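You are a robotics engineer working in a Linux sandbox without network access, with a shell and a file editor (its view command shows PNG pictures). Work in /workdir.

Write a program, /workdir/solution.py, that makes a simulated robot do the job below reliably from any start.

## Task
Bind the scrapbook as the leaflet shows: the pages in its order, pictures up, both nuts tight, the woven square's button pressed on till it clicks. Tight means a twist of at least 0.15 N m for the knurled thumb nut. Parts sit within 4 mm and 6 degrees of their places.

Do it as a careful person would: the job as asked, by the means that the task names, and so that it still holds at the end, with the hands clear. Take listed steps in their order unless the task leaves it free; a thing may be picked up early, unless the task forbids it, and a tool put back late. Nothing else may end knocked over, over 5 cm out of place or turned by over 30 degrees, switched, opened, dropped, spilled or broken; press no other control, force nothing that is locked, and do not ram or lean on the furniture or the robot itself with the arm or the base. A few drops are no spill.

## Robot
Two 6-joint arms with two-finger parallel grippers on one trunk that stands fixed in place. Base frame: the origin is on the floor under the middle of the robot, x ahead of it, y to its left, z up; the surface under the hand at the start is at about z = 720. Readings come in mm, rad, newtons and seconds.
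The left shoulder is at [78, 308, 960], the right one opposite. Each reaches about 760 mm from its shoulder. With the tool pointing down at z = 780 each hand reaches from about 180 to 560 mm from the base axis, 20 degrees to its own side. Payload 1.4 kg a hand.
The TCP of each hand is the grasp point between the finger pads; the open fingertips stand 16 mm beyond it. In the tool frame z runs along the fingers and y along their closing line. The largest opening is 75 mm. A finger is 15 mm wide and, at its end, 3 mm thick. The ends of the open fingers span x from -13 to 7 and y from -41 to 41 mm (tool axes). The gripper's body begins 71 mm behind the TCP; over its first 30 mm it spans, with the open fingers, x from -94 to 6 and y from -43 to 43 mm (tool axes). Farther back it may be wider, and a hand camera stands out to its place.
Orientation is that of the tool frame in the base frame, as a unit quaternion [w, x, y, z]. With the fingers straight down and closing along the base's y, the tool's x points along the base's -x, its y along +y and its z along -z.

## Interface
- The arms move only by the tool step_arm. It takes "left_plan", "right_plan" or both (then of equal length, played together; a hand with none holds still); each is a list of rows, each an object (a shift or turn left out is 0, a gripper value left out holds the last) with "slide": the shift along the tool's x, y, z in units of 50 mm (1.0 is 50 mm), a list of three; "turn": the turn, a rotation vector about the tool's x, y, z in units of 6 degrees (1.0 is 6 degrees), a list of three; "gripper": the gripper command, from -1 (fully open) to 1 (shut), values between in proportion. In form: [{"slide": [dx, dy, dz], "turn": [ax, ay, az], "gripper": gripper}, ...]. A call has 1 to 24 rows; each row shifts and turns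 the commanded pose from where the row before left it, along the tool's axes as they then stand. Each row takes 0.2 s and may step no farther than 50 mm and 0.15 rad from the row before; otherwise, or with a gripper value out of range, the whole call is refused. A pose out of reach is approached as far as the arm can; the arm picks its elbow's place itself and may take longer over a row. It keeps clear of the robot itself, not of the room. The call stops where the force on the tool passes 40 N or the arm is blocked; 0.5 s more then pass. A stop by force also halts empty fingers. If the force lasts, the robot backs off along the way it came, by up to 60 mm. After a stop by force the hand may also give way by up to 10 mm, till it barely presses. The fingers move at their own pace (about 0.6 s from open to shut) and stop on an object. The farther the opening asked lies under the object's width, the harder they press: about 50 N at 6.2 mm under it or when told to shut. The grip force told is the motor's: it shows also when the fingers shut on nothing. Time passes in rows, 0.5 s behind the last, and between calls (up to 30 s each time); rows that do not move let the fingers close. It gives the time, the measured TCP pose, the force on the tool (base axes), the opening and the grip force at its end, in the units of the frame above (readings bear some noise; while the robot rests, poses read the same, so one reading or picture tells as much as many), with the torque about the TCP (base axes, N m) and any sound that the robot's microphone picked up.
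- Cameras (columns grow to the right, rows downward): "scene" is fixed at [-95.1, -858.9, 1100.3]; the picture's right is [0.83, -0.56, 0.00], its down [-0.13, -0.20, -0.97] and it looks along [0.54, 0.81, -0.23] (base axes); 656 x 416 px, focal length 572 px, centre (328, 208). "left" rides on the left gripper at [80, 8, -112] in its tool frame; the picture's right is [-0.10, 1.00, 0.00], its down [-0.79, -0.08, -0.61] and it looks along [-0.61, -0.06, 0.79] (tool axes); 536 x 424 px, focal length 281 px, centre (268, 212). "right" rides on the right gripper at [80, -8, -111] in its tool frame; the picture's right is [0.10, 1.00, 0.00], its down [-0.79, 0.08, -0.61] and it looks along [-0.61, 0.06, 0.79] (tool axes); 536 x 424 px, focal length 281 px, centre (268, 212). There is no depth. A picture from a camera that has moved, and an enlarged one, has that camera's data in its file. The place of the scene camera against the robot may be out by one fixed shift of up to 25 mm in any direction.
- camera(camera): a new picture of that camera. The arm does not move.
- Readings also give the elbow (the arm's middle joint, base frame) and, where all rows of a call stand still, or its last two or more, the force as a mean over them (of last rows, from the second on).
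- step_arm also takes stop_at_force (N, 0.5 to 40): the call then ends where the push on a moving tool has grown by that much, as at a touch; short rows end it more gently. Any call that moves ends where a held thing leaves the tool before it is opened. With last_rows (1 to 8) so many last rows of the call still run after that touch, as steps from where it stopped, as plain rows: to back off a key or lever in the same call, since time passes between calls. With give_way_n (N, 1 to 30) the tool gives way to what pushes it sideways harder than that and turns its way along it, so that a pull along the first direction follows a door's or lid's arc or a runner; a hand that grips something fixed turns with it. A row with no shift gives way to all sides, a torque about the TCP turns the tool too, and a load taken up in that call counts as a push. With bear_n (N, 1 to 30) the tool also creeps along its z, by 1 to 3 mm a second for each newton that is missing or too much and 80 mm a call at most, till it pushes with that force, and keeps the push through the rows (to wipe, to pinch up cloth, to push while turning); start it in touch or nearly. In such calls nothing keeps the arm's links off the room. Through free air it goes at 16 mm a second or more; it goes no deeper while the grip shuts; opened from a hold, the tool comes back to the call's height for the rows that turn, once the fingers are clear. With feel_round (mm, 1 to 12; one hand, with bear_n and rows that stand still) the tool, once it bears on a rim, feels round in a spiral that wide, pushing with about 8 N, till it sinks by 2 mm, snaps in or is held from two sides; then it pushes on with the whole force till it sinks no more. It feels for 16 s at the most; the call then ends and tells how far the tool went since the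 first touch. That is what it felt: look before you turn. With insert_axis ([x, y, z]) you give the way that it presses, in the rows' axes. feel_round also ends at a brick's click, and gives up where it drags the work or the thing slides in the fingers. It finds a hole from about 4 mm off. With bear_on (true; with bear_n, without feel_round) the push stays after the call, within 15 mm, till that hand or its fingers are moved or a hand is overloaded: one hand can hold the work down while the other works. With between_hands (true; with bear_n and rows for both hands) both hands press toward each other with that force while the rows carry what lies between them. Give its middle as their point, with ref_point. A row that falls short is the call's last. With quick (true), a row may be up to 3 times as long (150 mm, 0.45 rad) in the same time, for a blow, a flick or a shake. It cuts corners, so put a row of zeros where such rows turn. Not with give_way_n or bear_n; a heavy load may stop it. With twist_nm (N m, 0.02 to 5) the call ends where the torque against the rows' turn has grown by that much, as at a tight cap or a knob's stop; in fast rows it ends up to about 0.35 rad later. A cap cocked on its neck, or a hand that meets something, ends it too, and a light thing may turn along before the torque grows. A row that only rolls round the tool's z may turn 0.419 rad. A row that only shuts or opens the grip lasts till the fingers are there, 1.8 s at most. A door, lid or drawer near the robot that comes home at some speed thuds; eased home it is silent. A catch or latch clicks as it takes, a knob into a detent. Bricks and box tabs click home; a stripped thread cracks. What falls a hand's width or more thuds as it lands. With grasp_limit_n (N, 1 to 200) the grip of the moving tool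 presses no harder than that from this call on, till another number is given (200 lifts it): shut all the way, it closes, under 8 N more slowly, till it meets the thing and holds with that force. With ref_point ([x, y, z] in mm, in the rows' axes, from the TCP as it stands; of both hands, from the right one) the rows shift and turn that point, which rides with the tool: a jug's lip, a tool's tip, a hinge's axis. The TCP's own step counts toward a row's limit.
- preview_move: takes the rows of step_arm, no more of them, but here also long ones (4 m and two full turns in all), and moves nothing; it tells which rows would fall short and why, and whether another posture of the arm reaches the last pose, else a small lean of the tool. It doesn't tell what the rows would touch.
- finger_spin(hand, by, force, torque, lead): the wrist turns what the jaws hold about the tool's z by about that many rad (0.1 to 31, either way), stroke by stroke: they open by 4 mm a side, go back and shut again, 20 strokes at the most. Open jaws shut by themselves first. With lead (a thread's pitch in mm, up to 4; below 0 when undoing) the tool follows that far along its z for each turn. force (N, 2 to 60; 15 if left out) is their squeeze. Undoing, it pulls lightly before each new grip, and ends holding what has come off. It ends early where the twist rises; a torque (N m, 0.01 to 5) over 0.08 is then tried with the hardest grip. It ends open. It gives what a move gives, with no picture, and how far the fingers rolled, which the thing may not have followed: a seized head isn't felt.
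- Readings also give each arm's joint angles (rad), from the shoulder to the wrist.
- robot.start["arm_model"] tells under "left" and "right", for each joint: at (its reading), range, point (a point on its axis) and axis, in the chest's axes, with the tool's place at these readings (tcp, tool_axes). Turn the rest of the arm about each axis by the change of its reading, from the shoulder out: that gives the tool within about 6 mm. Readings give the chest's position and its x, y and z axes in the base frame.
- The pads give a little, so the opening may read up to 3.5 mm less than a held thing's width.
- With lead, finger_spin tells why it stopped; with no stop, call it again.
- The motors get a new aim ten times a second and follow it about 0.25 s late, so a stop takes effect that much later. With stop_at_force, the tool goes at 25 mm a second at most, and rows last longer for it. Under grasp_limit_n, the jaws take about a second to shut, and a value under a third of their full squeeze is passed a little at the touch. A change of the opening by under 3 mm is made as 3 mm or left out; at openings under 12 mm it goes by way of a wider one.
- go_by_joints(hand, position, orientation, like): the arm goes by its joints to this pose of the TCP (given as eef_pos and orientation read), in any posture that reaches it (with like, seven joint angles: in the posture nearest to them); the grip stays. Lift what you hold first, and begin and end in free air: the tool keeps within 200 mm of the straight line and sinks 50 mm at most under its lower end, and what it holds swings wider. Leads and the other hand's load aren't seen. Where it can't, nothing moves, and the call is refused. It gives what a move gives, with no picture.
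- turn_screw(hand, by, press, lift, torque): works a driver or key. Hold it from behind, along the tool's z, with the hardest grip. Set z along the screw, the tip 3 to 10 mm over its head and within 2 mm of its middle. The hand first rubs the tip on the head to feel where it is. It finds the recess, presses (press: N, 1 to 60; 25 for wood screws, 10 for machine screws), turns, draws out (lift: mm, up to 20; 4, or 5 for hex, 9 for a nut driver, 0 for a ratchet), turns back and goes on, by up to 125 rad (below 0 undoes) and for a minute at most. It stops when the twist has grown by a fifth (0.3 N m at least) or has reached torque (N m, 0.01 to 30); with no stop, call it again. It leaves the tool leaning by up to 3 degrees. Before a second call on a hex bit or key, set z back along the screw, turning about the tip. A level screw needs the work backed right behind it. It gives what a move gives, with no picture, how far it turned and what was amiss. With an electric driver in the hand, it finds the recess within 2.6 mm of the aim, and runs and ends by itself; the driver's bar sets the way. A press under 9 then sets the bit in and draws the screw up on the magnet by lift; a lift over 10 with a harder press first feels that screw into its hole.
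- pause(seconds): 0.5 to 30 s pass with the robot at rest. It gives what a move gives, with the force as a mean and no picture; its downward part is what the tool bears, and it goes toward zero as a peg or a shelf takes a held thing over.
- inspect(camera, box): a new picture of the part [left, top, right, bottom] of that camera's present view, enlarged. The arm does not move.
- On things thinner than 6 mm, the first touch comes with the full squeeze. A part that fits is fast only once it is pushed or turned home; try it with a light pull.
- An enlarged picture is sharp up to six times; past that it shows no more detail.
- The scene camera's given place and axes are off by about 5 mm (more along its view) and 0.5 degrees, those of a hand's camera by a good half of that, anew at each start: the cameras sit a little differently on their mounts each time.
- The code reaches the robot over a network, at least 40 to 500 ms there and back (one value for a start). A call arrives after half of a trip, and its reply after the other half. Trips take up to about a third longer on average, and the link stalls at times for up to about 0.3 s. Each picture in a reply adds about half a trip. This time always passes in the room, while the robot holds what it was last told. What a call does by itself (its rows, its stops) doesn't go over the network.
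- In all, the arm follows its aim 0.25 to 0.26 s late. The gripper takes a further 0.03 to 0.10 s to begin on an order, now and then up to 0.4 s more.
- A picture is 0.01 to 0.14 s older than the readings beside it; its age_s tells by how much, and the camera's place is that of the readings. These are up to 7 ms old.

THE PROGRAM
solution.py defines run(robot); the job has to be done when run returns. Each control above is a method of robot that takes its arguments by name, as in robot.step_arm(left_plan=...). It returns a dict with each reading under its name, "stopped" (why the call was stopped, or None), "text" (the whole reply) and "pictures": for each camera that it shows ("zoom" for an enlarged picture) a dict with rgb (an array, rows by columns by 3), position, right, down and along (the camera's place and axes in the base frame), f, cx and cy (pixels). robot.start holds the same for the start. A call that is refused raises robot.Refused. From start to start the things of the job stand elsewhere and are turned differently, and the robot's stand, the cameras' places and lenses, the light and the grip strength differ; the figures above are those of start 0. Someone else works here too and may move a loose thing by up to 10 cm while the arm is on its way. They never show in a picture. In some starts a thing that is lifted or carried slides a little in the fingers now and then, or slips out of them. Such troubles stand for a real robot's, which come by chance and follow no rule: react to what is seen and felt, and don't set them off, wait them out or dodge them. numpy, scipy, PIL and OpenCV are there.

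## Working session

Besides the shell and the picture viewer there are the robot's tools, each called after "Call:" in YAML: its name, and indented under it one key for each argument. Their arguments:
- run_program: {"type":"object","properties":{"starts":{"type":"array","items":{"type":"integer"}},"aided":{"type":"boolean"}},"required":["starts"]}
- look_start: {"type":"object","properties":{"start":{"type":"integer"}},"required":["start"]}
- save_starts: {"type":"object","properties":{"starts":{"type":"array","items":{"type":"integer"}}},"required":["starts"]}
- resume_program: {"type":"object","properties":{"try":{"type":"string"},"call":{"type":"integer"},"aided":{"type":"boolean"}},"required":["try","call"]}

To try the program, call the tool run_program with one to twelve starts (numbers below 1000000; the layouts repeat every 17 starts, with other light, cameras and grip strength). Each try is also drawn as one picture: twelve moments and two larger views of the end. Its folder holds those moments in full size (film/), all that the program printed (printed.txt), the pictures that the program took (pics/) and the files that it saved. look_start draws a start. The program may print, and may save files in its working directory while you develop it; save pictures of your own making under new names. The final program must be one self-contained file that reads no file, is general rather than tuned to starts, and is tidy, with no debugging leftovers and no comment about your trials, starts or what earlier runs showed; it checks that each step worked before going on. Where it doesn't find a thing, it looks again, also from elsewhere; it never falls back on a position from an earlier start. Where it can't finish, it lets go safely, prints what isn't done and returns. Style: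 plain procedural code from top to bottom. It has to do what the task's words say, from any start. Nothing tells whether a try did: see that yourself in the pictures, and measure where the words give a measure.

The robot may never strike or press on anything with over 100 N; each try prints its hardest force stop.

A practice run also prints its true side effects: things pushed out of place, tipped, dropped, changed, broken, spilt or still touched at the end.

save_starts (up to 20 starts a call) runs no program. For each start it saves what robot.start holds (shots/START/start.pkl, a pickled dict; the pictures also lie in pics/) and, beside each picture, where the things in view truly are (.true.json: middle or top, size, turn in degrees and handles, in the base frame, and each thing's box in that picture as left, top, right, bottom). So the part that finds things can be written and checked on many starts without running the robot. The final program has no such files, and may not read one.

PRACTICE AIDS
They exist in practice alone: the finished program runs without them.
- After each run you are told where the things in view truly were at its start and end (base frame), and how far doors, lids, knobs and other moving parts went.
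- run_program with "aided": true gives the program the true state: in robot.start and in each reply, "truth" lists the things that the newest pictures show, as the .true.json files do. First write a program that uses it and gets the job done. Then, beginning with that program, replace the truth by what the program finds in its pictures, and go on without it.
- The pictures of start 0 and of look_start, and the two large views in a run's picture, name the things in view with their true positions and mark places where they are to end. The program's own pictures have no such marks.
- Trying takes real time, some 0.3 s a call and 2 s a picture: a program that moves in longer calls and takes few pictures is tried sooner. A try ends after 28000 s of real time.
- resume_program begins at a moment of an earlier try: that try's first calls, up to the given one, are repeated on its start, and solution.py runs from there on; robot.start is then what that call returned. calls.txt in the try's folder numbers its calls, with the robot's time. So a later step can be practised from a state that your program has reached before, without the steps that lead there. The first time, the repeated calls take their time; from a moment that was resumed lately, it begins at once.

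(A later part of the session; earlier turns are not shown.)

```bash
cd /workdir && cat src/s2_plan.py
```

```text
# ---------------------------------------------------------------- keeping clear

FINGER = np.array([(x, radius, z, radius) for z, radius, places in (
    (14.3, 1.7, (-1.3, 2, 5.3)), (10, 2.3, (-5, 0, 4.7)), (3, 3, (-11, -4, 4)), (-8, 4.5, (-21, -9, 2)),
    (-24, 7.5, (-35, -17, 0)), (-42, 11, (-51, -27, -4)), (-62, 14, (-68, -46, -26, -6))) for x in places])
PALM = np.array([(x, y, -84, 18) for x in (-84, -58, -32, -6) for y in (-32, 0, 32)]
                + [(-44, 0, z, 33) for z in (-112, -140, -166)] + [(15, 0, -125, 12), (45, 0, -125, 12)])


def hand_spheres(hand, opening):
    """Spheres (x, y, z, radius) that stand for the gripper and its camera, in the tool frame."""
    finger = FINGER + [0, opening / 2, 0, 0]
    camera = [*placed(world.arms[hand].mount, [0, 0, -12]), 22]
    return np.vstack([finger, finger * [1, -1, 1, 1], PALM, camera])


def arm_spheres(hand, angles, opening=None, load=None):
    """Spheres that stand for an arm and for the points `load` that it carries."""
    pose, points, _ = chain(hand, angles)
    spheres = hand_spheres(hand, world.arms[hand].opening if opening is None else opening)
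    if load is not None:
        spheres = np.vstack([spheres, np.c_[load, np.zeros(len(load))]])
    spheres[:, :3] = placed(pose, spheres[:, :3])
    wrist = placed(pose, [-44, 0, -166])
    motor = np.c_[wrist + np.outer([0.6, 1.2], points[4] - wrist), [34, 34]]
    links = np.vstack([np.linspace(points[3], points[2], 7), np.linspace(points[2], points[1], 5)[1:3]])
    return np.vstack([spheres, motor, np.c_[links, np.r_[40, np.full(8, 46)]]])


def put_box(name, pose, low, high):
    """Notes an obstacle that spans low to high in the frame `pose`."""
    low, high = np.array(low, float), np.array(high, float)
    world.boxes[name] = (pose @ shift(*(low + high) / 2), (high - low) / 2)


def box_distances(points, skip=()):
    """How far each point lies from the nearest obstacle."""
    boxes = [box for name, box in world.boxes.items() if name not in skip]
    poses, halves = np.array([box[0] for box in boxes]), np.array([box[1] for box in boxes])
    beyond = np.abs((points[None] - poses[:, None, :3, 3]) @ poses[:, :3, :3]) - halves[:, None]
    return (norm(np.maximum(beyond, 0), axis=2) + np.minimum(beyond.max(2), 0)).min(0)


def room(spheres, skip=()):
    return (box_distances(spheres[:, :3], skip) - spheres[:, 3]).min()


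def apart(spheres, others):
    """How much farther two arms are apart than they need to be."""
    return (norm(spheres[:, None, :3] - others[None, :, :3], axis=2) - spheres[:, 3:] - others[:, 3]).min() - 18


def spheres_now(hand):
    return arm_spheres(hand, joints(hand), load=world.arms[hand].load)


def ease(hand, angles):
    """1 for a posture well inside the joints' limits and the arm's reach, below 0 for one that won't do."""
    limits, read = world.arms[hand].limits, as_read(hand, angles)
    margin = min((read - limits[:, 0]).min(), (limits[:, 1] - read).min())
    return min(1.0, (margin - 0.05) / 0.15, (read[2] - 0.42) / 0.7)


def comfort(hand, pose):
    """The ease of the posture for a pose of the tool."""
    angles = solve(hand, pose)
    return -1 if angles is None else ease(hand, angles)


def within_reach(hand, pose, pivot=(0, 0, 0), least=0.25):
    """A pose of the tool, leaned about one of its points as little as the arm's reach asks for."""
    for lean in np.arange(0, 20, 0.5):
        leaned = about(pose, pivot, turn(y=-lean))
        if comfort(hand, leaned) > least:
            return leaned
    return pose


def parked(hand):
    side = 1 if hand == "left" else -1
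    return solve(hand, shift(270, 400 * side, 990) @ turn(z=25 * side) @ turn(y=-10) @ DOWN)


def legs(hand, stops, pace):
    """Rows of joint angles through the stops, about `pace` mm apart."""
    path = []
    for start, end in zip(stops, stops[1:]):
        size = gap(tool_at(hand, start), tool_at(hand, end))
        length = max(norm(size[:3]), 280 * norm(size[3:]), 0.6 * (np.abs(end - start) * LEVER).max())
        path += [start + (end - start) * share for share in eased(int(length / pace) + 1)]
    return path


def route(hand, goal, others):
    """Stops on a clear way to these joint angles, and by how much it lacks room."""
    arm, start = world.arms[hand], joints(hand)

    def clear(angles):
        spheres = arm_spheres(hand, angles, load=arm.load)
        return min(room(spheres), apart(spheres, others) + 15)

    def raised(angles, rise, draw):
        change = np.array([0, -rise - draw, 1.6 * draw, rise - 0.6 * draw, 0, 0])
        return np.clip(angles + change, arm.limits[:, 0] + 0.1, arm.limits[:, 1] - 0.1)

    ends = [(tool_at(hand, angles), clear(angles) - 1) for angles in (start, goal)]
    lifts = [(0.12, 0), (0.25, 0), (0.1, 0.25), (0.4, 0), (0.3, 0.3), (0.2, 0.55)]
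    ways = [[start, goal]]
    for lift in lifts:
        up, down = raised(start, *lift), raised(goal, *lift)
        ways += [[start, up, goal], [start, down, goal], [start, up, down, goal]]
    ways += [[start, raised(start, *lift), parked(hand), raised(goal, *lift), goal] for lift in lifts]
    best = None
    for stops in ways:
        lack = 0
        for angles in legs(hand, stops, 18):
            here = tool_at(hand, angles)
            need = min([world.margin] + [free + 0.2 * norm(gap(end, here)[:3]) for end, free in ends])
            lack = max(lack, need - clear(angles))
            if best and lack > best[1]:
                break
        if not best or lack < best[1]:
            best = stops, lack
        if lack <= 0:
            break
    return best


def travel(hand, goal, opening=None, within=None):
    """Takes an arm to these joint angles on a clear way; the other arm makes room if it has to."""
    arm = world.arms[hand]
    make_room(hand, [goal])
    if opening is not None and opening < arm.opening:
        grip(hand, opening)
    stops, lack = route(hand, goal, spheres_now(OTHER[hand]))
    if lack > 3 and route(hand, goal, arm_spheres(OTHER[hand], parked(OTHER[hand])))[1] < lack - 3:
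        park(OTHER[hand])
        stops, lack = route(hand, goal, spheres_now(OTHER[hand]))
    if lack > 0: print("lack", hand, lack)
    if lack > world.margin / 2 or not follow(hand, legs(hand, stops, 36 if arm.load is None else 22)):
        return False
    if opening is not None and opening > arm.opening:
        grip(hand, opening)
    if within:
        settle(hand, goal, within)
    return True


def park(hand):
    stops, _ = route(hand, parked(hand), spheres_now(OTHER[hand]))
    return follow(hand, legs(hand, stops, 36 if world.arms[hand].load is None else 22))


def make_room(hand, postures):
    """Parks the other arm if it stands in the way of any of these postures."""
    others = spheres_now(OTHER[hand])
    if any(apart(arm_spheres(hand, angles, load=world.arms[hand].load), others) < 0 for angles in postures):
        park(OTHER[hand])


def viewpoints(hand, target, distances):
    """Postures from which a hand's camera has the target just above its fingertips, each with the camera's pose."""
    arm = world.arms[hand]
    ray = np.array([0, -0.36, 1])
    toward = target - arm.points[0]
    azimuth = np.degrees(np.arctan2(toward[1], toward[0]))
    for yaw, pitch, lean, distance in product((0, -40, 40, -80, 80), (-12, 8, 28), (0, -22, 22, -42, 42), distances):
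        pose = turn(z=azimuth) @ turn(x=lean) @ turn(y=-pitch) @ turn(z=yaw) @ DOWN
        pose[:3, 3] = target - placed(pose @ arm.mount, distance * ray / norm(ray))
        angles = solve(hand, pose)
        if angles is not None and ease(hand, angles) > 0.3:
            if room(arm_spheres(hand, angles, FULL_OPENING)) > world.margin:
                yield angles, pose @ arm.mount


def in_sight(camera, points, spheres):
    """The share of the points that a camera has in its picture, not hidden by any of the spheres."""
    eye, local = camera[:3, 3], placed(inv(camera), points)
    lengths = norm(points - eye, axis=1)
    along = (spheres[:, :3] - eye) @ ((points - eye) / lengths[:, None]).T
    beside = norm(spheres[:, :3] - eye, axis=1, keepdims=True) ** 2 - along ** 2
    hidden = ((beside < spheres[:, 3:] ** 2) & (along > spheres[:, 3:]) & (along < lengths)).any(0)
    return (~hidden & (np.abs(local[:, :2]) < local[:, 2:] * [0.88, 0.69]).all(1)).mean()


def look(hand, points, offset, worker=np.zeros((0, 4))):
    """Brings a hand's camera as near as it can to `offset` from the points, with these in sight.

    It keeps clear of `worker`, the spheres of the other arm at its work.
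    """
    views, target = [], (points.min(0) + points.max(0)) / 2
    for angles, camera in viewpoints(hand, target, norm(offset) * np.array([1, 1.25])):
        own = arm_spheres(hand, angles, FULL_OPENING)
        if not len(worker) or apart(own, worker) > 6:
            unseen = 1 - in_sight(camera, points, np.vstack([own[:2 * len(FINGER)], worker]))
            views.append((norm(camera[:3, 3] - target - offset) + 60 * (1 - ease(hand, angles)) + 600 * unseen, angles))
    return any(travel(hand, angles, FULL_OPENING) for _, angles in sorted(views, key=lambda view: view[0])[:4])
```

```bash
cd /workdir && cat src/s3_vision.py src/s4_calib.py
```

```text
# ---------------------------------------------------------------- pictures

# hue and its tolerance in degrees, and the least saturation
COLOURS = {"teal": (180, 24, 0.3), "wood": (36, 13, 0.2), "brass": (42, 13, 0.45), "thread": (40, 16, 0.3),
           "pink": (322, 35, 0.13), "red": (359, 13, 0.45), "orange": (26, 12, 0.42), "yellow": (49, 13, 0.35),
           "green": (118, 35, 0.25), "purple": (267, 25, 0.25)}


def likeness(rgb, colour):
    """From 0 to 1: how well white-balanced pixels fit a colour of the kit."""
    hue, saturation, value = np.moveaxis(cv2.cvtColor(np.float32(rgb), cv2.COLOR_RGB2HSV), -1, 0)
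    lit = np.clip((value - 12) / 15, 0, 1)
    if colour == "grey":
        return lit * np.clip((0.24 - saturation) / 0.1, 0, 1)
    middle, tolerance, least = COLOURS[colour]
    off = np.abs((hue - middle + 180) % 360 - 180)
    return lit * np.clip(3 - 2.5 * off / tolerance, 0, 1) * np.clip(0.5 + (saturation - least) / 0.12, 0, 1)


def white_balance(rgb):
    """Gains that make the room's greys grey."""
    pixels, gains = rgb[::4, ::4].reshape(-1, 3).astype(float), np.ones(3)
    pixels = pixels[(pixels.min(1) > 40) & (pixels.max(1) < 235)]
    for spread in (0.35, 0.2, 0.12):
        even = pixels * gains
        greys = pixels[np.ptp(even, axis=1) < spread * even.max(1)]
        if len(greys) > 100:
            gains = 1 / np.median(greys / greys.mean(1, keepdims=True), axis=0)
    return gains


def true_camera(hand, read):
    """The true pose of a hand's camera at these joint readings."""
    arm = world.arms[hand]
    return tool_at(hand, read + joint_errors(hand, read)) @ arm.mount @ arm.lens


def take(hand, around=None):
    """A picture of a hand's camera: all that it sees, or enlarged to the points `around`."""
    arm, angles = world.arms[hand], motor_angles(hand)
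    if around is None:
        shot = world.robot.camera(camera=hand)["pictures"][hand]
        arm.balance = white_balance(shot["rgb"])
    else:
        whole = world.robot.start["pictures"][hand]
        size = np.array(whole["rgb"].shape[1::-1])
        lens = SimpleNamespace(pose=true_camera(hand, angles), f=whole["f"], centre=[whole["cx"], whole["cy"]])
        pixels = project(lens, around)
        span = size * np.clip((np.ptp(pixels, axis=0) / size).max(), 1 / 5, 1)
        corner = np.clip((pixels.min(0) + pixels.max(0) - span) / 2, 0, size - span)
        box = [int(edge) for edge in (*corner, *(corner + span))]
        shot = world.robot.inspect(camera=hand, box=box)["pictures"]["zoom"]
    read = solve(hand, arm.base @ read_camera(shot) @ inv(arm.mount), angles, True)
    picture = SimpleNamespace(hand=hand, read=read, pose=true_camera(hand, read), f=shot["f"],
                              centre=[shot["cx"], shot["cy"]], rgb=np.float32(shot["rgb"] * arm.balance))
    picture.open = unhidden(picture)
    return picture


def project(picture, points):
    local = (points - picture.pose[:3, 3]) @ picture.pose[:3, :3]
    return picture.f * local[..., :2] / np.maximum(local[..., 2:], 1) + picture.centre


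def on_plane(picture, pixels, height):
    """The points at this height that pixels show."""
    rays = np.c_[(pixels - np.array(picture.centre)) / picture.f, np.ones(len(pixels))] @ picture.pose[:3, :3].T
    return picture.pose[:3, 3] + rays * (height - picture.pose[2, 3]) / np.minimum(rays[:, 2:], -0.05)


def pixels_at(image, places):
    """An image's values at a table of places; nought outside it."""
    places = np.float32(np.clip(places - 0.5, -9, 9999))
    return cv2.remap(image, places[..., 0], places[..., 1], cv2.INTER_LINEAR)


def unhidden(picture):
    """1 where the robot doesn't hide the view."""
    mask = np.ones(picture.rgb.shape[:2], np.float32)
    for hand in HANDS:
        spheres = arm_spheres(hand, joints(hand), width(hand))
        fingers = spheres[:2 * len(FINGER)].reshape(2, -1, 4)
        for group in [*fingers, *spheres[2 * len(FINGER):, None]]:
            depth = (group[:, :3] - picture.pose[:3, 3]) @ picture.pose[:3, 2]
            if (depth > group[:, 3] + 15).all():
                ring = circle(1, 10) @ picture.pose[:3, :2].T
                rim = project(picture, group[:, None, :3] + group[:, None, 3:] * ring).reshape(-1, 2)
                cv2.fillConvexPoly(mask, cv2.convexHull(np.int32(np.clip(rim, -3e4, 3e4))), 0)
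    return mask


# ---------------------------------------------------------------- shapes and their fit to pictures

def circle(radius, count):
    angles = (np.arange(count) + 0.5) * 2 * np.pi / count
    return radius * np.c_[np.cos(angles), np.sin(angles)]


def edge(colour, points, normals, top, bottom):
    """Points along the rim of a flat part between two heights, with the directions that lead out of the part."""
    count = len(points)
    return SimpleNamespace(colour=colour, points=np.c_[points, np.full(count, top)],
                           normals=np.c_[normals, np.zeros(count)], depth=top - bottom, radii=None)


def rod(colour, diameter, top, bottom, middle):
    """The two flanks of an upright rod."""
    heights = np.repeat(np.arange(bottom, top, 0.75), 2)
    return SimpleNamespace(colour=colour, points=np.c_[np.tile(middle, (len(heights), 1)), heights],
                           radii=np.resize([diameter / 2, -diameter / 2], len(heights)))


def portion(part, keep):
    """Those points of a rim for which keep(x, y) holds."""
    chosen = keep(*part.points[:, :2].T)
    return SimpleNamespace(**{**vars(part), "points": part.points[chosen], "normals": part.normals[chosen]})


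def oblong(colour, size, top, bottom, middle=(0, 0), corner=2.0, spacing=3.0):
    points, normals = [], []
    for axis, side in product((0, 1), (-1, 1)):
        reach = size[1 - axis] / 2 - corner
        for along in np.linspace(-reach, reach, int(2 * reach / spacing) + 2):
            points.append(np.roll([side * size[axis] / 2, along], axis) + middle)
            normals.append(np.roll([side, 0], axis))
    return edge(colour, points, normals, top, bottom)


def disc(colour, diameter, top, bottom, middle=(0, 0), count=48):
    """The rim of a disc or, with a diameter below nought, of a hole."""
    return edge(colour, circle(diameter / 2, count) + middle, circle(1, count), top, bottom)


def outline(part, pose, eye):
    """The points of a part that bound it as seen from `eye`, and the ways across that outline."""
    points, up = placed(pose, part.points), pose[:3, 2]
    if part.radii is not None:
        across = np.cross(points - eye, up) * part.radii[:, None]
        across /= norm(across, axis=1, keepdims=True)
        return points + across * np.abs(part.radii)[:, None], across
    normals = part.normals @ pose[:3, :3].T
    across = np.cross(points - eye, np.cross(up, normals))
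    across *= np.sign((across * normals).sum(1, keepdims=True) + 1e-9) / norm(across, axis=1, keepdims=True)
    return points - np.outer(across @ up < 0, up) * part.depth, across


def trace(part, pose, picture, reach):
    """Looks for a part's outline up to `reach` mm beside its place.

    Gives, for each point of it that may be seen: the point, the way across the outline, how far along that way
    the picture shows the outline, and how clearly.
    """
    points, across = outline(part, pose, picture.pose[:3, 3])
    rays = points - picture.pose[:3, 3]
    pixel = np.median(rays @ picture.pose[:3, 2]) / picture.f
    half = int(reach / pixel) + 6
    places = project(picture, points[:, None] + across[:, None] * (np.arange(-half, half + 1) * pixel)[:, None])
    profile = cv2.blur(pixels_at(picture.rgb, places), (2, 1), anchor=(0, 0))[:, :-1]
    seen = pixels_at(picture.open, places)[:, :-1] > 0.9
    like = cv2.blur(likeness(profile, part.colour), (3, 1))
    slope = norm(np.diff(profile, axis=1), axis=2) / (profile[:, 1:].max(2) + profile[:, :-1].max(2) + 40)
    clear = slope[:, 3:-3] * like[:, 1:-6] * (1 - 0.85 * like[:, 6:-1]) * seen[:, 1:-6] * seen[:, 6:-1]
    offsets = np.arange(4 - half, half - 3) * pixel
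    best = (clear * np.exp(-0.5 * (offsets / (reach + 2 * pixel)) ** 2)).argmax(1)
    rows = np.arange(len(best))
    near = slope[rows[:, None], best[:, None] + 3 + np.arange(-2, 3)] ** 2 + 1e-12
    found = offsets[best] + pixel * (near @ np.arange(-2, 3)) / near.sum(1)
    keep = seen[:, half - 3] & seen[:, half + 2]
    return points[keep], across[keep], found[keep], np.clip(clear[rows, best] / 0.03, 0, 1)[keep]


def fit(shape, pose, pictures, spread, reach):
    """Fits a shape's pose to its outline in the pictures.

    `spread` tells how far the pose may be off in each of its own six directions (mm, degrees). Gives the pose and
    the share of the outline that bears it out.
    """
    weights = 1 / np.r_[spread[:3], np.radians(spread[3:])] ** 2
    guess = pose
    for reach in np.geomspace(reach, 0.8, 5):
        traces = [trace(part, pose, picture, reach) for part in shape for picture in pictures]
        points, across, found, clear = (np.concatenate(column) for column in zip(*traces))
        slopes = np.c_[across @ pose[:3, :3], np.cross(points - pose[:3, 3], across) @ pose[:3, :3]]
        away, change = gap(np.eye(4), inv(guess) @ pose), np.zeros(6)
        for scale in np.geomspace(reach, reach / 4, 5):
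            trust = 4 * clear / (1 + ((found - slopes @ change) / scale) ** 2) ** 2
            change = np.linalg.solve(slopes.T * trust @ slopes + np.diag(weights),
                                     slopes.T * trust @ found - weights * away)
        pose = pose @ step(change)
    return pose, ((clear > 0.3) & (np.abs(found - slopes @ change) < 0.6)).sum() / (len(found) + 15)




def grid(origin, xs, ys, yaws=(0,), pose=np.eye(4)):
    """Poses of a part that stands like `pose`, shifted and turned in the frame `origin`."""
    turned = np.array([turn(z=yaw) @ pose for yaw in yaws])
    poses = np.tile(turned, (len(xs) * len(ys), 1, 1))
    poses[:, :2, 3] += np.repeat(list(product(xs, ys)), len(yaws), axis=0)
    return origin @ poses


def scan(shape, poses, picture, inset=1.5):
    """From 0 to 1 for each pose: how well the picture shows the shape there."""
    rgb = cv2.blur(picture.rgb, (2, 2))
    colours = {part.colour for part in shape}
    layers = {colour: np.dstack([rgb, likeness(rgb, colour)]) for colour in colours}
    scores = np.zeros(len(poses))
    middles = project(picture, placed(np.eye(4), poses[:, :3, :3] @ shape[0].points.mean(0) + poses[:, :3, 3]))
    in_view = np.flatnonzero((np.abs(middles - np.array(rgb.shape[1::-1]) / 2) < np.array(rgb.shape[1::-1]) / 2 + 30).all(1))
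    for chosen in np.array_split(in_view, len(in_view) // 20000 + 1) if len(in_view) else []:
        total, seen, count = 0, 0, 0
        for part in shape:
            every = slice(None, None, max(1, len(part.points) // 20))
            points, normals = part.points[every], inset * part.normals[every]
            places = [project(picture, spots @ poses[chosen, :3, :3].swapaxes(1, 2) + poses[chosen, None, :3, 3])
                      for spots in (points - normals, points + normals, points + normals - [0, 0, part.depth])]
            inner, *outers = (pixels_at(layers[part.colour], spots) for spots in places)
            contrast = np.max([np.clip(12 * norm(inner[..., :3] - outer[..., :3], axis=2)
                                       / (inner[..., :3].max(2) + outer[..., :3].max(2) + 40), 0, 1)
                               * (1 - 0.7 * outer[..., 3] * (part.colour != "grey")) for outer in outers], axis=0)
            visible = pixels_at(picture.open, places[0]) * pixels_at(picture.open, places[1])
            total, seen, count = total + (inner[..., 3] * contrast * visible).sum(1), seen + visible.sum(1), count + len(points)
        scores[chosen] = total / np.maximum(seen, 0.75 * count)
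    return scores


def peaks(poses, scores, least, spacing=12):
    """The best poses that lie apart from each other, with their scores."""
    found = []
    for index in np.argsort(-scores)[:np.count_nonzero(scores > least)]:
        if all(norm(poses[index, :3, 3] - pose[:3, 3]) > spacing for pose, _ in found):
            found.append((poses[index], scores[index]))
    return found

# ---------------------------------------------------------------- the book and the arms' errors

TABLE = 720.0
BOOK_HEIGHT = 18.0
HOLES = [(-28, 0), (28, 0)]
SPINE = shift(y=52.2)  # midway between the posts, in the book's frame
TIP = 39.0
BACK_COVER = oblong("teal", (96, 133), 0, -2.8, corner=16)
BOOK = [BACK_COVER, oblong("wood", (110.2, 147.2), -4.7, -17.3, corner=23),
        portion(oblong("wood", (110.2, 147.2), 0.85, -17.3, spacing=2), lambda x, y: (abs(x) > 39) & (abs(y) > 57.5)),
        *(rod("thread", 5, 36.5, 28.5, np.add(hole, SPINE[:2, 3])) for hole in HOLES)]


def sight_book(picture):
    """Where a picture shows the bare back cover, or None."""
    mask = np.uint8(likeness(cv2.blur(picture.rgb, (3, 3)), "teal") > 0.5)
    best = None
    for contour in cv2.findContours(mask, cv2.RETR_EXTERNAL, cv2.CHAIN_APPROX_NONE)[0]:
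        if cv2.contourArea(contour) < 1200:
            continue
        points = np.float32(on_plane(picture, contour[:, 0] + 0.5, TABLE + BOOK_HEIGHT)[:, :2])
        middle, size, yaw = cv2.minAreaRect(points)
        if size[0] > size[1]:
            size, yaw = size[::-1], yaw + 90
        inside = cv2.drawContours(np.zeros_like(mask), [contour], 0, 1, -1) > 0
        if np.abs(np.log(np.divide(size, (96, 133)))).max() > 0.3 or mask[inside].mean() < 0.93:
            continue
        pose = shift(*middle, TABLE + BOOK_HEIGHT) @ turn(z=(yaw + 90) % 180 - 90)
        pose, _ = fit([BACK_COVER], pose, [picture], (30, 30, 30, 6, 6, 6), 14)
        pose, share = fit([BACK_COVER], pose, [picture], (30, 30, 30, 6, 6, 6), 3)
        rim = project(picture, placed(pose, BACK_COVER.points + 2.5 * BACK_COVER.normals - [0, 0, 3]))[None]
        if share > 0.6 and likeness(pixels_at(picture.rgb, rim), "wood").mean() > 0.4 and (not best or share > best[1]):
            best = pose, share
    return best and best[0]


def note_furniture():
    """Notes what stands round the jig."""
    foot = world.book @ shift(z=-BOOK_HEIGHT)
    put_box("jig", foot, (-56, -75, 0), (56, 75, 19))
    put_box("posts", world.book, (-31, 49, 0), (31, 55, TIP))
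    put_box("rack", foot, (-120, -283, 0), (128, -167, 25))
    put_box("pages", foot, (-105, -275, 0), (115, -175, 150))
    put_box("leaflet", foot @ shift(151, -5) @ turn(y=26), (-3, -215, 0), (60, 215, 300))
    put_box("other kit", foot, (-200, -700, 0), (400, -345, 140))


def calibrate(sightings):
    """Finds the arms' errors and the book's pose that agree with all sightings of the book."""
    usual = np.repeat([0.04, 0.04, 0.003, 2.5, 0.006, 4, 0.01], 3)

    def misses(values):
        world.book = shift(*values[42:44], TABLE + BOOK_HEIGHT) @ turn(z=values[44])
        for hand, errors in zip(HANDS, values[:42].reshape(2, -1) * usual):
            arm = world.arms[hand]
            arm.offsets, arm.give, arm.lens = errors[:6], errors[6:9] + [0, 0, 0.004], step(errors[9:15])
            arm.base = shift(*arm.points[0]) @ step(errors[15:]) @ shift(*-arm.points[0])
        gaps = [gap(world.book, true_camera(hand, read) @ seen) for hand, read, seen in sightings]
        return np.r_[(gaps / np.array([0.7, 0.7, 0.7, 0.004, 0.004, 0.003])).ravel(), values[:42]]

    first = np.r_[world.errors, world.book[:2, 3], heading(world.book)]
    values = least_squares(misses, first, loss="soft_l1", f_scale=2, xtol=1e-4, ftol=1e-4).x
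    world.errors, world.misses = values[:42], misses(values)[:-42].reshape(-1, 6)
    note_furniture()


def find_book():
    """Looks over the table from high up till a hand's camera shows the back cover."""
    for x, y in ((400, 60), (400, -120), (500, 60), (500, -120), (330, 250), (330, -300)):
        hand = "left" if y > 0 else "right"
        base = world.arms[hand].points[0]
        azimuth = np.degrees(np.arctan2(y - base[1], x - base[0]))
        pose = shift(x, y, TABLE) @ turn(z=azimuth) @ shift(-130, 0, 270) @ turn(y=-12) @ DOWN
        angles = solve(hand, pose)
        if angles is not None and ease(hand, angles) > 0 and travel(hand, angles, FULL_OPENING):
            book = sight_book(take(hand))
            if book is not None:
                world.book = shift(*book[:2, 3], TABLE + BOOK_HEIGHT) @ turn(z=heading(book))
                note_furniture()
                return True
    return False


def learn_arms():
    """Looks at the back cover in many postures of each arm, to learn how far the arms' readings are off."""
    sightings = []
    for hand in HANDS:
        park(OTHER[hand])
        tried, count = [], 0
        for margin, distances, wanted in ((55, (300,), 2), (25, (220, 290, 380), 9)):
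            world.margin = margin
            views = [angles for angles, camera in viewpoints(hand, world.book[:3, 3], distances)
                     if camera[2, 3] - world.book[2, 3] > 0.68 * norm(gap(camera, world.book)[:3])]
            while views and count < wanted:
                views.sort(key=lambda angles: min([norm((angles - other) * np.sqrt(LEVER)) for other in tried] or [-norm(angles[4:] - [1.57, 0])]))
                tried.append(views.pop())
                if not travel(hand, tried[-1], FULL_OPENING):
                    continue
                book = sight_book(take(hand))
                if book is None or norm(gap(book, world.book)[:3]) > 90:
                    continue
                close = take(hand, placed(book, 1.25 * BACK_COVER.points))
                book, share = fit(BOOK, book, [close], (15, 15, 15, 4, 4, 4), 2.5)
                if share > 0.6:
                    sightings.append((hand, close.read, inv(close.pose) @ book))
                    count += 1
                    calibrate(sightings)
        if count < 5:
            return False
    world.margin = 14
    return True


def begin(robot):
    world.robot, world.reading, world.boxes, world.margin = robot, robot.start, {}, 30
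    world.errors = np.zeros(42)
    world.arms = {hand: make_arm(hand) for hand in HANDS}
    for hand in HANDS:
        aim_here(hand)
    put_box("table", np.eye(4), (150, -900, 600), (1000, 900, TABLE))
    put_box("loose things", np.eye(4), (150, -900, 600), (1000, 900, TABLE + 20))
    put_box("platform", np.eye(4), (-60, -400, 780), (182, 400, 862))
    put_box("pages", np.eye(4), (200, -700, TABLE), (800, 100, 870))
```

```bash
cd /workdir && cat src/s5_parts.py src/s6_hold.py src/s7_pages.py src/dev.py src/t_page.py; cat off.py ed.py
```

```text
# ---------------------------------------------------------------- the parts and where to look for them

# A part's frame lies on its underside, midway between its holes or in its middle, with the book's axes once bound.
PAGES = ("red", "orange", "yellow", "green", "purple")
FORE_EDGE = -114.4
UPRIGHT = turn(z=90) @ turn(x=-90)  # how pages stand in the rack: holes down, picture toward the robot


def holes(colour, top):
    return [disc(colour, -6.6, top, 0, hole, 24) for hole in HOLES]


def page_shape(colour):
    tab = 36 - 18 * PAGES.index(colour)
    block = oblong(colour, (66.2, 79.7), 2, 5, (0, -64))
    block.normals *= -1
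    return [portion(oblong(colour, (90, 125.1), 2, 0, (0, FORE_EDGE + 62.55)),
                    lambda x, y: (y > FORE_EDGE + 1) | (abs(x - tab) > 10)),
            portion(oblong(colour, (16, 18), 2, 0, (tab, FORE_EDGE - 9), 3, 2), lambda x, y: y < FORE_EDGE - 1),
            block, *holes(colour, 2)]


SHAPES = {
    **{colour: page_shape(colour) for colour in PAGES},
    "cover": [oblong("teal", (96, 133), 3, 0, (0, -SPINE[1, 3])), *holes("teal", 3)],
    "spacer": [oblong("grey", (90, 16), 3, 0), *holes("grey", 3)],
    "nut": [disc("brass", 25, 12, 4), disc("brass", -5.5, 12, 12, count=12)],
    "square": [oblong("pink", (10.4, 10.4), 3, 3, (10.4 * i, 10.4 * j), 1.5, 4)
               for i, j in product(range(-2, 3), repeat=2) if (i + j) % 2 == 0 and (i or j)],
    "button": [disc("wood", 24, 11, 0)]}


def points_of(shape):
    return np.vstack([part.points for part in shape])


def around(shape, pose, border=8.0):
    """The corners of a box round a shape."""
    points = points_of(shape)
    return placed(pose, list(product(*zip(points.min(0) - border, points.max(0) + border))))


def find_in_rack(kind):
    """The pose of a page or of the front cover in the rack, or None."""
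    shape = [portion(part, lambda x, y: y < -90) for part in SHAPES[kind][:-3 if kind in PAGES else 1]]
    poses = grid(world.book @ shift(z=-1), np.arange(-140, 150, 1.5), np.arange(-245, -204, 2), pose=UPRIGHT)
    for x, offset in ((-10, (-150, 0, 230)), (60, (-150, 0, 230)), (-80, (-150, 0, 230)), (0, (-110, -90, 230))):
        if not look("right", placed(world.book, [[x, -270, 110], [x, -180, 110]]), np.array(offset)):
            continue
        for pose, score in peaks(poses, scan(shape, poses, take("right")), 0.4)[:2]:
            close = take("right", around(shape, pose))
            pose, share = fit(shape, pose, [close], (5, 1.5, 5, 2, 2, 1), 4)
            print(kind, "score %.2f share %.2f" % (score, share), (inv(world.book) @ pose)[:3, 3])
            if share > 0.45:
                return pose
    return None


def find_lying(kind, hand, poses, places, least):
    """The pose of a part that lies in one of the poses, looked for over these places of the table; or None."""
    shape = SHAPES[kind]
    for x, y in places:
        if not look(hand, placed(world.book @ shift(x, y), np.c_[circle(50, 8), np.zeros(8)]), np.array([-40, 0, 260])):
            continue
        for pose, score in peaks(poses, scan(shape, poses, take(hand)), 0.5)[:4]:
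            pose, share = fit(shape, pose, [take(hand, around(shape, pose, 15))], (5, 5, 1.5, 0.5, 0.5, 5), 4)
            print(kind, "score %.2f share %.2f" % (score, share), gap(world.book, pose) * [1, 1, 1, 57, 57, 57])
            if share > least:
                return pose
    return None

# ---------------------------------------------------------------- holding a part under the other hand's eye

def note_held(hand, kind, pose):
    """Notes where in the hand a part is."""
    arm = world.arms[hand]
    arm.held = inv(tool(hand)) @ pose
    arm.load = placed(arm.held, points_of(SHAPES[kind])[::4])


def holding(hand, pose):
    """The tool's pose at which the held part has this pose."""
    return pose @ inv(world.arms[hand].held)


def watch(hand, offset, worker, points):
    """Sets a camera up to watch the points over the book, and finds how far its pose is off."""
    points = np.vstack([points, placed(world.book, points_of(BOOK)[::6])])
    if not look(hand, points, np.array(offset), np.vstack([worker, spheres_now(OTHER[hand])])):
        return False
    take(hand)
    picture = take(hand, around(BOOK, world.book, 3))
    seen, share = fit(BOOK, world.book, [picture], (3, 3, 3, 0.6, 0.6, 0.6), 4)
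    world.correction = world.book @ inv(seen)
    print("watch", hand, "eye", (inv(world.book) @ picture.pose)[:3, 3].round(), "share %.2f" % share, gap(world.book, seen) * [1, 1, 1, 57, 57, 57])
    return share > 0.2


def observe(hand, shape, pose, spread, reach):
    """A part's pose near `pose` as the watching camera shows it, and the share of its outline that is seen."""
    picture = take(hand, around(shape, pose, 4 + reach))
    picture.pose = world.correction @ picture.pose
    return fit(shape, pose, [picture], spread, reach)


def measure(hand, kind, reach):
    """The pose of the held part as the other hand's camera shows it, or None."""
    spread = np.array([1, 1, 1, 0.7, 0.7, 0.7]) * reach
    pose, share = observe(OTHER[hand], SHAPES[kind], tool(hand) @ world.arms[hand].held, spread, reach)
    print("  seen %.2f" % share, gap(np.eye(4), inv(world.book @ SPINE) @ pose) * [1, 1, 1, 57.3, 57.3, 57.3], "moved", gap(tool(hand) @ world.arms[hand].held, pose)[:3])
    if share < 0.3:
        return None
    note_held(hand, kind, pose)
    return pose


def miss(pose, goal, spots):
    """How far the farthest of a part's spots lies beside its goal."""
    return norm((placed(pose, spots) - placed(goal, spots))[:, :2], axis=1).max()


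def thread_on(hand, kind, seat, spots, sink):
    """Lowers the held part from the pose `seat`, where its holes meet the tips, by `sink` mm onto them."""
    for attempt in range(8):
        above = shift(z=3.5) @ seat
        for _ in range(4):
            glide(hand, holding(hand, above), 3, within=0.6)
            pose = measure(hand, kind, 2.5)
            if pose is None:
                return False
            if miss(pose, above, spots) < 0.7:
                break
        held = world.arms[hand].held
        glide(hand, holding(hand, shift(z=-sink) @ seat), 1.5)
        pose = measure(hand, kind, sink)
        print("  down", attempt, np.array(world.reading[hand + "_contact_force"]))
        if pose is None:
            return False
        if pose[2, 3] < seat[2, 3] - sink / 2:
            return True
    return False


def level(pose):
    return shift(*pose[:3, 3]) @ turn(z=heading(pose))


def pinch(tilt, below):
    """The tool's pose on a part: closing along the part's y, leaning toward its x, the tips `below` its underside."""
    return shift(z=-below) @ turn(y=-tilt) @ DOWN @ shift(-7 if tilt > 8 else -2, 0, -16)


def pick_up(hand, kind, pose, hold, size, force):
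    """Takes a lying part, `size` mm across, with the tool at the pose `hold` on it."""
    shape, over = SHAPES[kind], solve(hand, shift(z=40) @ level(pose) @ hold)
    if over is None or not travel(hand, over, min(size + 18, FULL_OPENING), within=1.5):
        return False
    take(hand)
    seen, share = fit(shape, level(pose), [take(hand, around(shape, pose, 12))], (4, 4, 2, 0.5, 0.5, 2), 5)
    print("  near %.2f" % share, gap(pose, seen) * [1, 1, 1, 57, 57, 57])
    if share < 0.3:
        return False
    grasp = level(seen) @ hold
    glide(hand, shift(z=14) @ grasp, 7, within=1.2)
    glide(hand, grasp, 3, within=1.2)
    grip(hand, 0, force)
    print("  grip", width(hand), world.reading[hand + "_gripper_force"], gap(grasp, tool(hand))[:3])
    note_held(hand, kind, level(seen))
    glide(hand, shift(z=50) @ grasp, 7)
    return abs(width(hand) - size) < 4

# ---------------------------------------------------------------- pages

HOLE_SPOTS = np.c_[HOLES, [0, 0]]
ALONG_PAGE = turn(x=-90) @ turn(z=180)
PAGE_GRIPS = [shift(-5, -100, 2.5) @ turn(z=-lean) @ ALONG_PAGE for lean in (17, 8, 28)]
PAGE_TILT = 26.5


def on_spine(height, tilt=0):
    """The pose of a part on the posts."""
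    return world.book @ SPINE @ shift(z=height) @ turn(x=-tilt)


def laying_down():
    """Poses of the open right hand that let a page's fore edge slide off its lower finger, and take it away."""
    return [world.book @ shift(-3, y, world.stack + z) @ turn(x=-tilt) @ ALONG_PAGE @ shift(0, FULL_OPENING / 2, -16)
            for y, z, tilt in ((-52, 9, 50), (-94, 6, 58), (-100, 70, 58))]


def draw_page(colour):
    """Takes a page out of the rack with the right hand and holds it beside the rack."""
    page = find_in_rack(colour)
    if page is None:
        return False
    page = shift(*page[:3, 3]) @ turn(z=heading(world.book)) @ UPRIGHT
    hold = max(PAGE_GRIPS, key=lambda hold: comfort("right", within_reach("right", page @ shift(z=25) @ hold)))
    foot = placed(inv(hold), [0, 0, 0])
    grasp = within_reach("right", page @ hold, foot, 0.1)
    over = solve("right", within_reach("right", shift(z=66) @ grasp))
    if over is None or not travel("right", over, 32, within=1.5) or not glide("right", grasp, 8, within=1.5):
        return False
    print("grip", grip("right", 0), gap(tool("right"), page @ hold) * [1, 1, 1, 57, 57, 57], joints("right"))
    start = tool("right")
    note_held("right", colour, start @ inv(hold))
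    for rise in (14, 28, 42, 56, 70):
        glide("right", within_reach("right", shift(z=rise) @ start, foot, 0.05), 4)
        print("lifted", width("right"), world.reading["right_contact_force"], gap(start, tool("right"))[:3])
        if tool("right")[2, 3] > start[2, 3] + 24:
            break
    else:
        return False
    swung = about(shift(z=4) @ tool("right"), [0, 0, -166], world.book @ turn(x=36) @ inv(world.book))
    return glide("right", within_reach("right", swung), 12) and width("right") > 1.5


def bind_page(colour):
    shape, seat = SHAPES[colour], on_spine(TIP, PAGE_TILT)
    if not draw_page(colour):
        return False
    worker = np.vstack([arm_spheres("right", solve("right", pose), FULL_OPENING)
                        for pose in (holding("right", seat), laying_down()[0])])
    if not travel("right", solve("right", holding("right", shift(0, -45, 70) @ seat))):
        return False
    if not watch("left", (-30, 150, 200), worker, placed(seat, points_of(shape)[::5])):
        return False
    glide("right", holding("right", shift(z=16) @ seat), 6, within=1.5)
    print("width", width("right"))
    if measure("right", colour, 8) is None or not thread_on("right", colour, seat, HOLE_SPOTS, 6.5):
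        return False
    grip("right", FULL_OPENING)
    world.arms["right"].load = None
    for pose in laying_down():
        glide("right", pose, 6)
    pose, share = observe("left", shape, on_spine(world.stack), (1, 1, 3, 2, 2, 1), 4)
    print("laid", share, gap(on_spine(world.stack), pose) * [1, 1, 1, 57, 57, 57])
    world.stack += 2
    return True


# ---------------------------------------------------------------- spacers

def bind_spacer():
    shape, seat = SHAPES["spacer"], on_spine(TIP)
    poses = grid(world.book @ shift(z=-4), np.arange(15, 66, 2.5), np.arange(100, 335, 1.5), np.arange(-8, 9, 4))
    spacer = find_lying("spacer", "left", poses, ((40, 200), (40, 280), (40, 140)), 0.5)
    if spacer is None:
        return False
    hold = max((pinch(tilt, 3.5) for tilt in (10, 15, 20, 25, 30, 35)),
               key=lambda hold: min(comfort("left", shift(z=40) @ pose @ hold) for pose in (spacer, seat)))
    print("tilt", np.degrees(np.arccos(-hold[2, 2])), [comfort("left", shift(z=40) @ pose @ hold) for pose in (spacer, seat)])
    worker = arm_spheres("left", solve("left", seat @ hold), 26)
    if not pick_up("left", "spacer", spacer, hold, 16, 20):
        return False
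    if not travel("left", solve("left", holding("left", shift(z=40) @ seat))):
        return False
    if not watch("right", (20, -150, 190), worker, placed(seat, points_of(shape)[::2])):
        return False
    glide("left", holding("left", shift(z=14) @ seat), 6, within=1.5)
    if measure("left", "spacer", 5) is None or not thread_on("left", "spacer", seat, HOLE_SPOTS, 7):
        return False
    glide("left", holding("left", on_spine(world.stack + 5)), 3)
    measure("left", "spacer", 3)
    grip("left", 26)
    world.arms["left"].load = None
    glide("left", shift(z=TIP + 25 - world.stack) @ tool("left"), 7)
    pose, share = observe("right", shape, on_spine(world.stack), (1, 1, 3, 2, 2, 1), 4)
    print("laid", share, gap(on_spine(world.stack), pose) * [1, 1, 1, 57, 57, 57])
    world.stack += 3
    return True

# ---- development hooks (not part of the final program)
import pickle, os, time as _time
np.set_printoptions(precision=2, suppress=True, linewidth=200)
DEV = SimpleNamespace(calls=0, pics=0, keep=True)
_take = take
def take(hand, around=None):
    p = _take(hand, around); DEV.pics += 1; p.n = DEV.pics
    if DEV.keep:
        cv2.imwrite('p%03d.png' % p.n, np.uint8(np.clip(p.rgb, 0, 255))[..., ::-1])
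        pickle.dump(dict({k: v for k, v in vars(p).items() if k not in ('rgb', 'open')}, open=np.packbits(p.open > .5), shape=p.open.shape,
                         reading={k: v for k, v in world.reading.items() if k not in ('pictures', 'text', 'arm_model')}, truth=DEV.truth), open('p%03d.pkl' % p.n, 'wb'))
    return p
class Counted:
    def __init__(s, r): s._r = r; s.start = r.start; s.Refused = r.Refused; DEV.truth = r.start.get('truth')
    def __getattr__(s, k):
        f = getattr(s._r, k)
        def g(**kw):
            DEV.calls += 1; o = f(**kw)
            if 'truth' in o and k in ('camera', 'inspect'): DEV.truth = o['truth']
            return o
        return g
_fit = fit
def fit(shape, pose, pictures, spread, reach):
    out = _fit(shape, pose, pictures, spread, reach)
    if DEV.keep and hasattr(pictures[0], 'n'):
        pickle.dump((shape, pose, [p.pose for p in pictures], spread, reach, out), open('f%03d.pkl' % pictures[0].n, 'wb'))
    return out
_calibrate = calibrate
def calibrate(s):
    world.sightings = s; _calibrate(s)
DEV.log = []
_send = send
def send(hand, aims, opening=None, **options):
    ok = _send(hand, aims, opening, **options); r = world.reading; q = motor_angles(hand)
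    if ok: DEV.log.append((hand, world.arms[hand].aim.copy(), q, jacobian(hand, q)[1], r[hand + '_contact_force'], r[hand + '_torque'], r['time']))
    return ok
def checkpoint(name):
    d = {k: v for k, v in vars(world).items() if k != 'robot'}
    pickle.dump((d, world.robot.start, DEV.calls, DEV.pics), open('ck_%s.pkl' % name, 'wb'))
    pickle.dump(DEV.log, open('log.pkl', 'wb'))
    print('checkpoint', name, 'call', DEV.calls, 'pic', DEV.pics, 't %.0f' % world.reading['time'])
def restore(robot, path):
    d, start, DEV.calls, DEV.pics = pickle.load(open(path, 'rb'))
    vars(world).update(d); world.robot = Counted(robot); world.robot.start = start
def run(robot):
    begin(Counted(robot)); world.stack = 1.5; DEV.keep = False
    print('book', find_book(), learn_arms(), world.book[:3,3], heading(world.book))
    checkpoint('cal'); DEV.keep = True
    for c in PAGES:
        if not (bind_page(c) and bind_spacer()): break
        checkpoint(c)
    checkpoint('end')
import sys,pickle,numpy as np
from types import SimpleNamespace
def load(files,start=13):
    g={}
    exec(''.join(open('/workdir/src/'+f).read() for f in files),g)
    st=pickle.load(open('/workdir/shots/%d/start.pkl'%start,'rb'))
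    w=g['world']; w.robot=SimpleNamespace(start=st,go_by_joints=lambda **k:st,Refused=KeyError); w.reading=st; w.arms={h:g['make_arm'](h) for h in g['HANDS']}
    np.set_printoptions(precision=2,suppress=True,linewidth=200)
    return g
import cv2
def pic(folder,n):
    d=pickle.load(open('%s/p%03d.pkl'%(folder,n),'rb')); p=SimpleNamespace(**d)
    p.rgb=np.float32(cv2.imread('%s/p%03d.png'%(folder,n))[...,::-1]); p.open=np.float32(np.unpackbits(d['open'])[:d['shape'][0]*d['shape'][1]].reshape(d['shape'])); return p
def lib(start=13):
    import glob,os
    return load([os.path.basename(f) for f in sorted(glob.glob('/workdir/src/s[0-9]_*.py'))],start)
def state(g,folder,name='cal'):
    d,start,_,_=pickle.load(open('%s/ck_%s.pkl'%(folder,name),'rb')); vars(g['world']).update(d); g['world'].robot=SimpleNamespace(start=start); return g['world']
def overlay(g,p,shape,pose,reach=1.0,im=None):
    im=np.uint8(np.clip(p.rgb,0,255))[...,::-1].copy() if im is None else im
    for part in shape:
        P,A,F,C=g['trace'](part,pose,p,reach)
        for u,v,c in zip(g['project'](p,P),g['project'](p,P+A*F[:,None]),C):
            cv2.circle(im,tuple(np.int32((u-.5)*16).tolist()),12,(255,255,255),-1,cv2.LINE_AA,4)
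            if c>.3: cv2.circle(im,tuple(np.int32((v-.5)*16).tolist()),12,(0,0,255),-1,cv2.LINE_AA,4)
    return im
def rect(g,p,pose,xr,yr,res=0.2):
    xs=np.arange(xr[0],xr[1],res)+res/2; ys=np.arange(yr[1],yr[0],-res)-res/2
    X,Y=np.meshgrid(xs,ys); P=g['placed'](pose,np.stack([X,Y,0*X],-1)); uv=g['project'](p,P)
    return g['pixels_at'](p.rgb,uv),g['pixels_at'](p.open,uv)
def ruled(im,xr,yr,res=0.2,stepmm=10):
    im=np.uint8(np.clip(im,0,255))[...,::-1].copy()
    for x in range(int(np.ceil(xr[0]/stepmm))*stepmm,int(xr[1]),stepmm):
        u=int(round((x-xr[0])/res)); cv2.line(im,(u,0),(u,8),(255,255,255),1); cv2.putText(im,str(x),(u-8,20),0,.35,(255,255,255),1)
        for y in range(int(np.ceil(yr[0]/stepmm))*stepmm,int(yr[1]),stepmm):
            v=int(round((yr[1]-y)/res)); cv2.circle(im,(u,v),1,(255,255,255),-1)
    for y in range(int(np.ceil(yr[0]/stepmm))*stepmm,int(yr[1]),stepmm):
        v=int(round((yr[1]-y)/res)); cv2.putText(im,str(y),(2,v+4),0,.35,(255,255,255),1)
    return im
def recal(g,f):
    """old dataset -> new calibration"""
    w=state(g,f); old=w.book; S=[]; w.reading=w.robot.start
    for h in g['HANDS']:
        a=w.arms[h]; a.base=np.eye(4); a.offsets=a.errors[:6]; a.give=a.errors[6:9]; a.lens=g['step'](a.errors[9:])
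    import glob
    P=[pic(f,n+1) for n in range(len(glob.glob(f+'/p*.pkl')))]
    for p in P[:-16]:
        if p.f<400: continue
        p.pose=g['true_camera'](p.hand,p.read); B,sh=g['fit']([g['BACK_COVER']],old,[p],(5,5,5,2,2,2),4); B,sh=g['fit'](g['BOOK'],B,[p],(15,15,15,4,4,4),2.5)
        if sh>.5: S.append((p.hand,p.read,np.linalg.inv(p.pose)@B))
    w.errors=np.zeros(42); g['calibrate'](S)
    for p in P: p.pose=g['true_camera'](p.hand,p.read)
    print(f,len(S),w.book[:3,3],g['heading'](w.book),np.sqrt((w.misses**2).mean(0)))
    return w,P
def show(ims,cols,out='/tmp/m.png',size=(536,424)):
    ims=[cv2.resize(i if i.dtype==np.uint8 else np.uint8(np.clip(i,0,255))[...,::-1],size) for i in ims]
    while len(ims)%cols: ims.append(0*ims[0])
    cv2.imwrite(out,np.vstack([np.hstack(ims[i:i+cols]) for i in range(0,len(ims),cols)]))
def bundle(g,model,v,S,P,its=4,reach=1.2,spread=(8,8,8,3,3,3)):
    """fit dimensions v of model(v) to pictures S with poses P"""
    v=np.array(v,float); outline=g['outline']
    for it in range(its):
        sh=model(v); A=[];b=[]; alt=[model(v+1e-3*np.eye(len(v))[j]) for j in range(len(v))]; shares=[]
        for i,p in enumerate(S):
            P[i],share=g['fit'](sh,P[i],[p],spread,reach); shares.append(share); rows=[];F=[];C=[]
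            for k,part in enumerate(sh):
                pts,ac=outline(part,P[i],p.pose[:3,3]); t=g['trace'](part,P[i],p,reach)
                if not len(t[0]): continue
                idx=[np.abs(pts-q).sum(1).argmin() for q in t[0]]
                d=[((outline(m[k],P[i],p.pose[:3,3])[0]-pts)*ac).sum(1)[idx]/1e-3 if len(m[k].points)==len(pts) else np.zeros(len(idx)) for m in alt]
                rows.append(np.c_[np.array(d).T,t[1],np.cross(t[0]-P[i][:3,3],t[1])]);F.append(t[2]);C.append(t[3])
            R=np.vstack(rows);F=np.concatenate(F);C=np.concatenate(C); w=np.sqrt(C/(1+(F/(reach/2))**2)**2)
            R=R*w[:,None];F=F*w; Q,_=np.linalg.qr(R[:,-6:]); A.append(R[:,:-6]-Q@(Q.T@R[:,:-6])); b.append(F-Q@(Q.T@F))
        A=np.vstack(A);b=np.concatenate(b); v=v+np.linalg.solve(A.T@A+.3*np.eye(len(v)),A.T@b)
    print(v,'rms %.3f share %.2f'%(b.std(),np.mean(shares))); return v
def sub(f,a,b):
    s=open('/workdir/src/'+f).read(); assert s.count(a)==1,(f,s.count(a),a); open('/workdir/src/'+f,'w').write(s.replace(a,b))
def between(f,a,b,new):
    s=open('/workdir/src/'+f).read(); i=s.index(a); j=s.index(b,i) if b else len(s); open('/workdir/src/'+f,'w').write(s[:i]+new+s[j:])
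```

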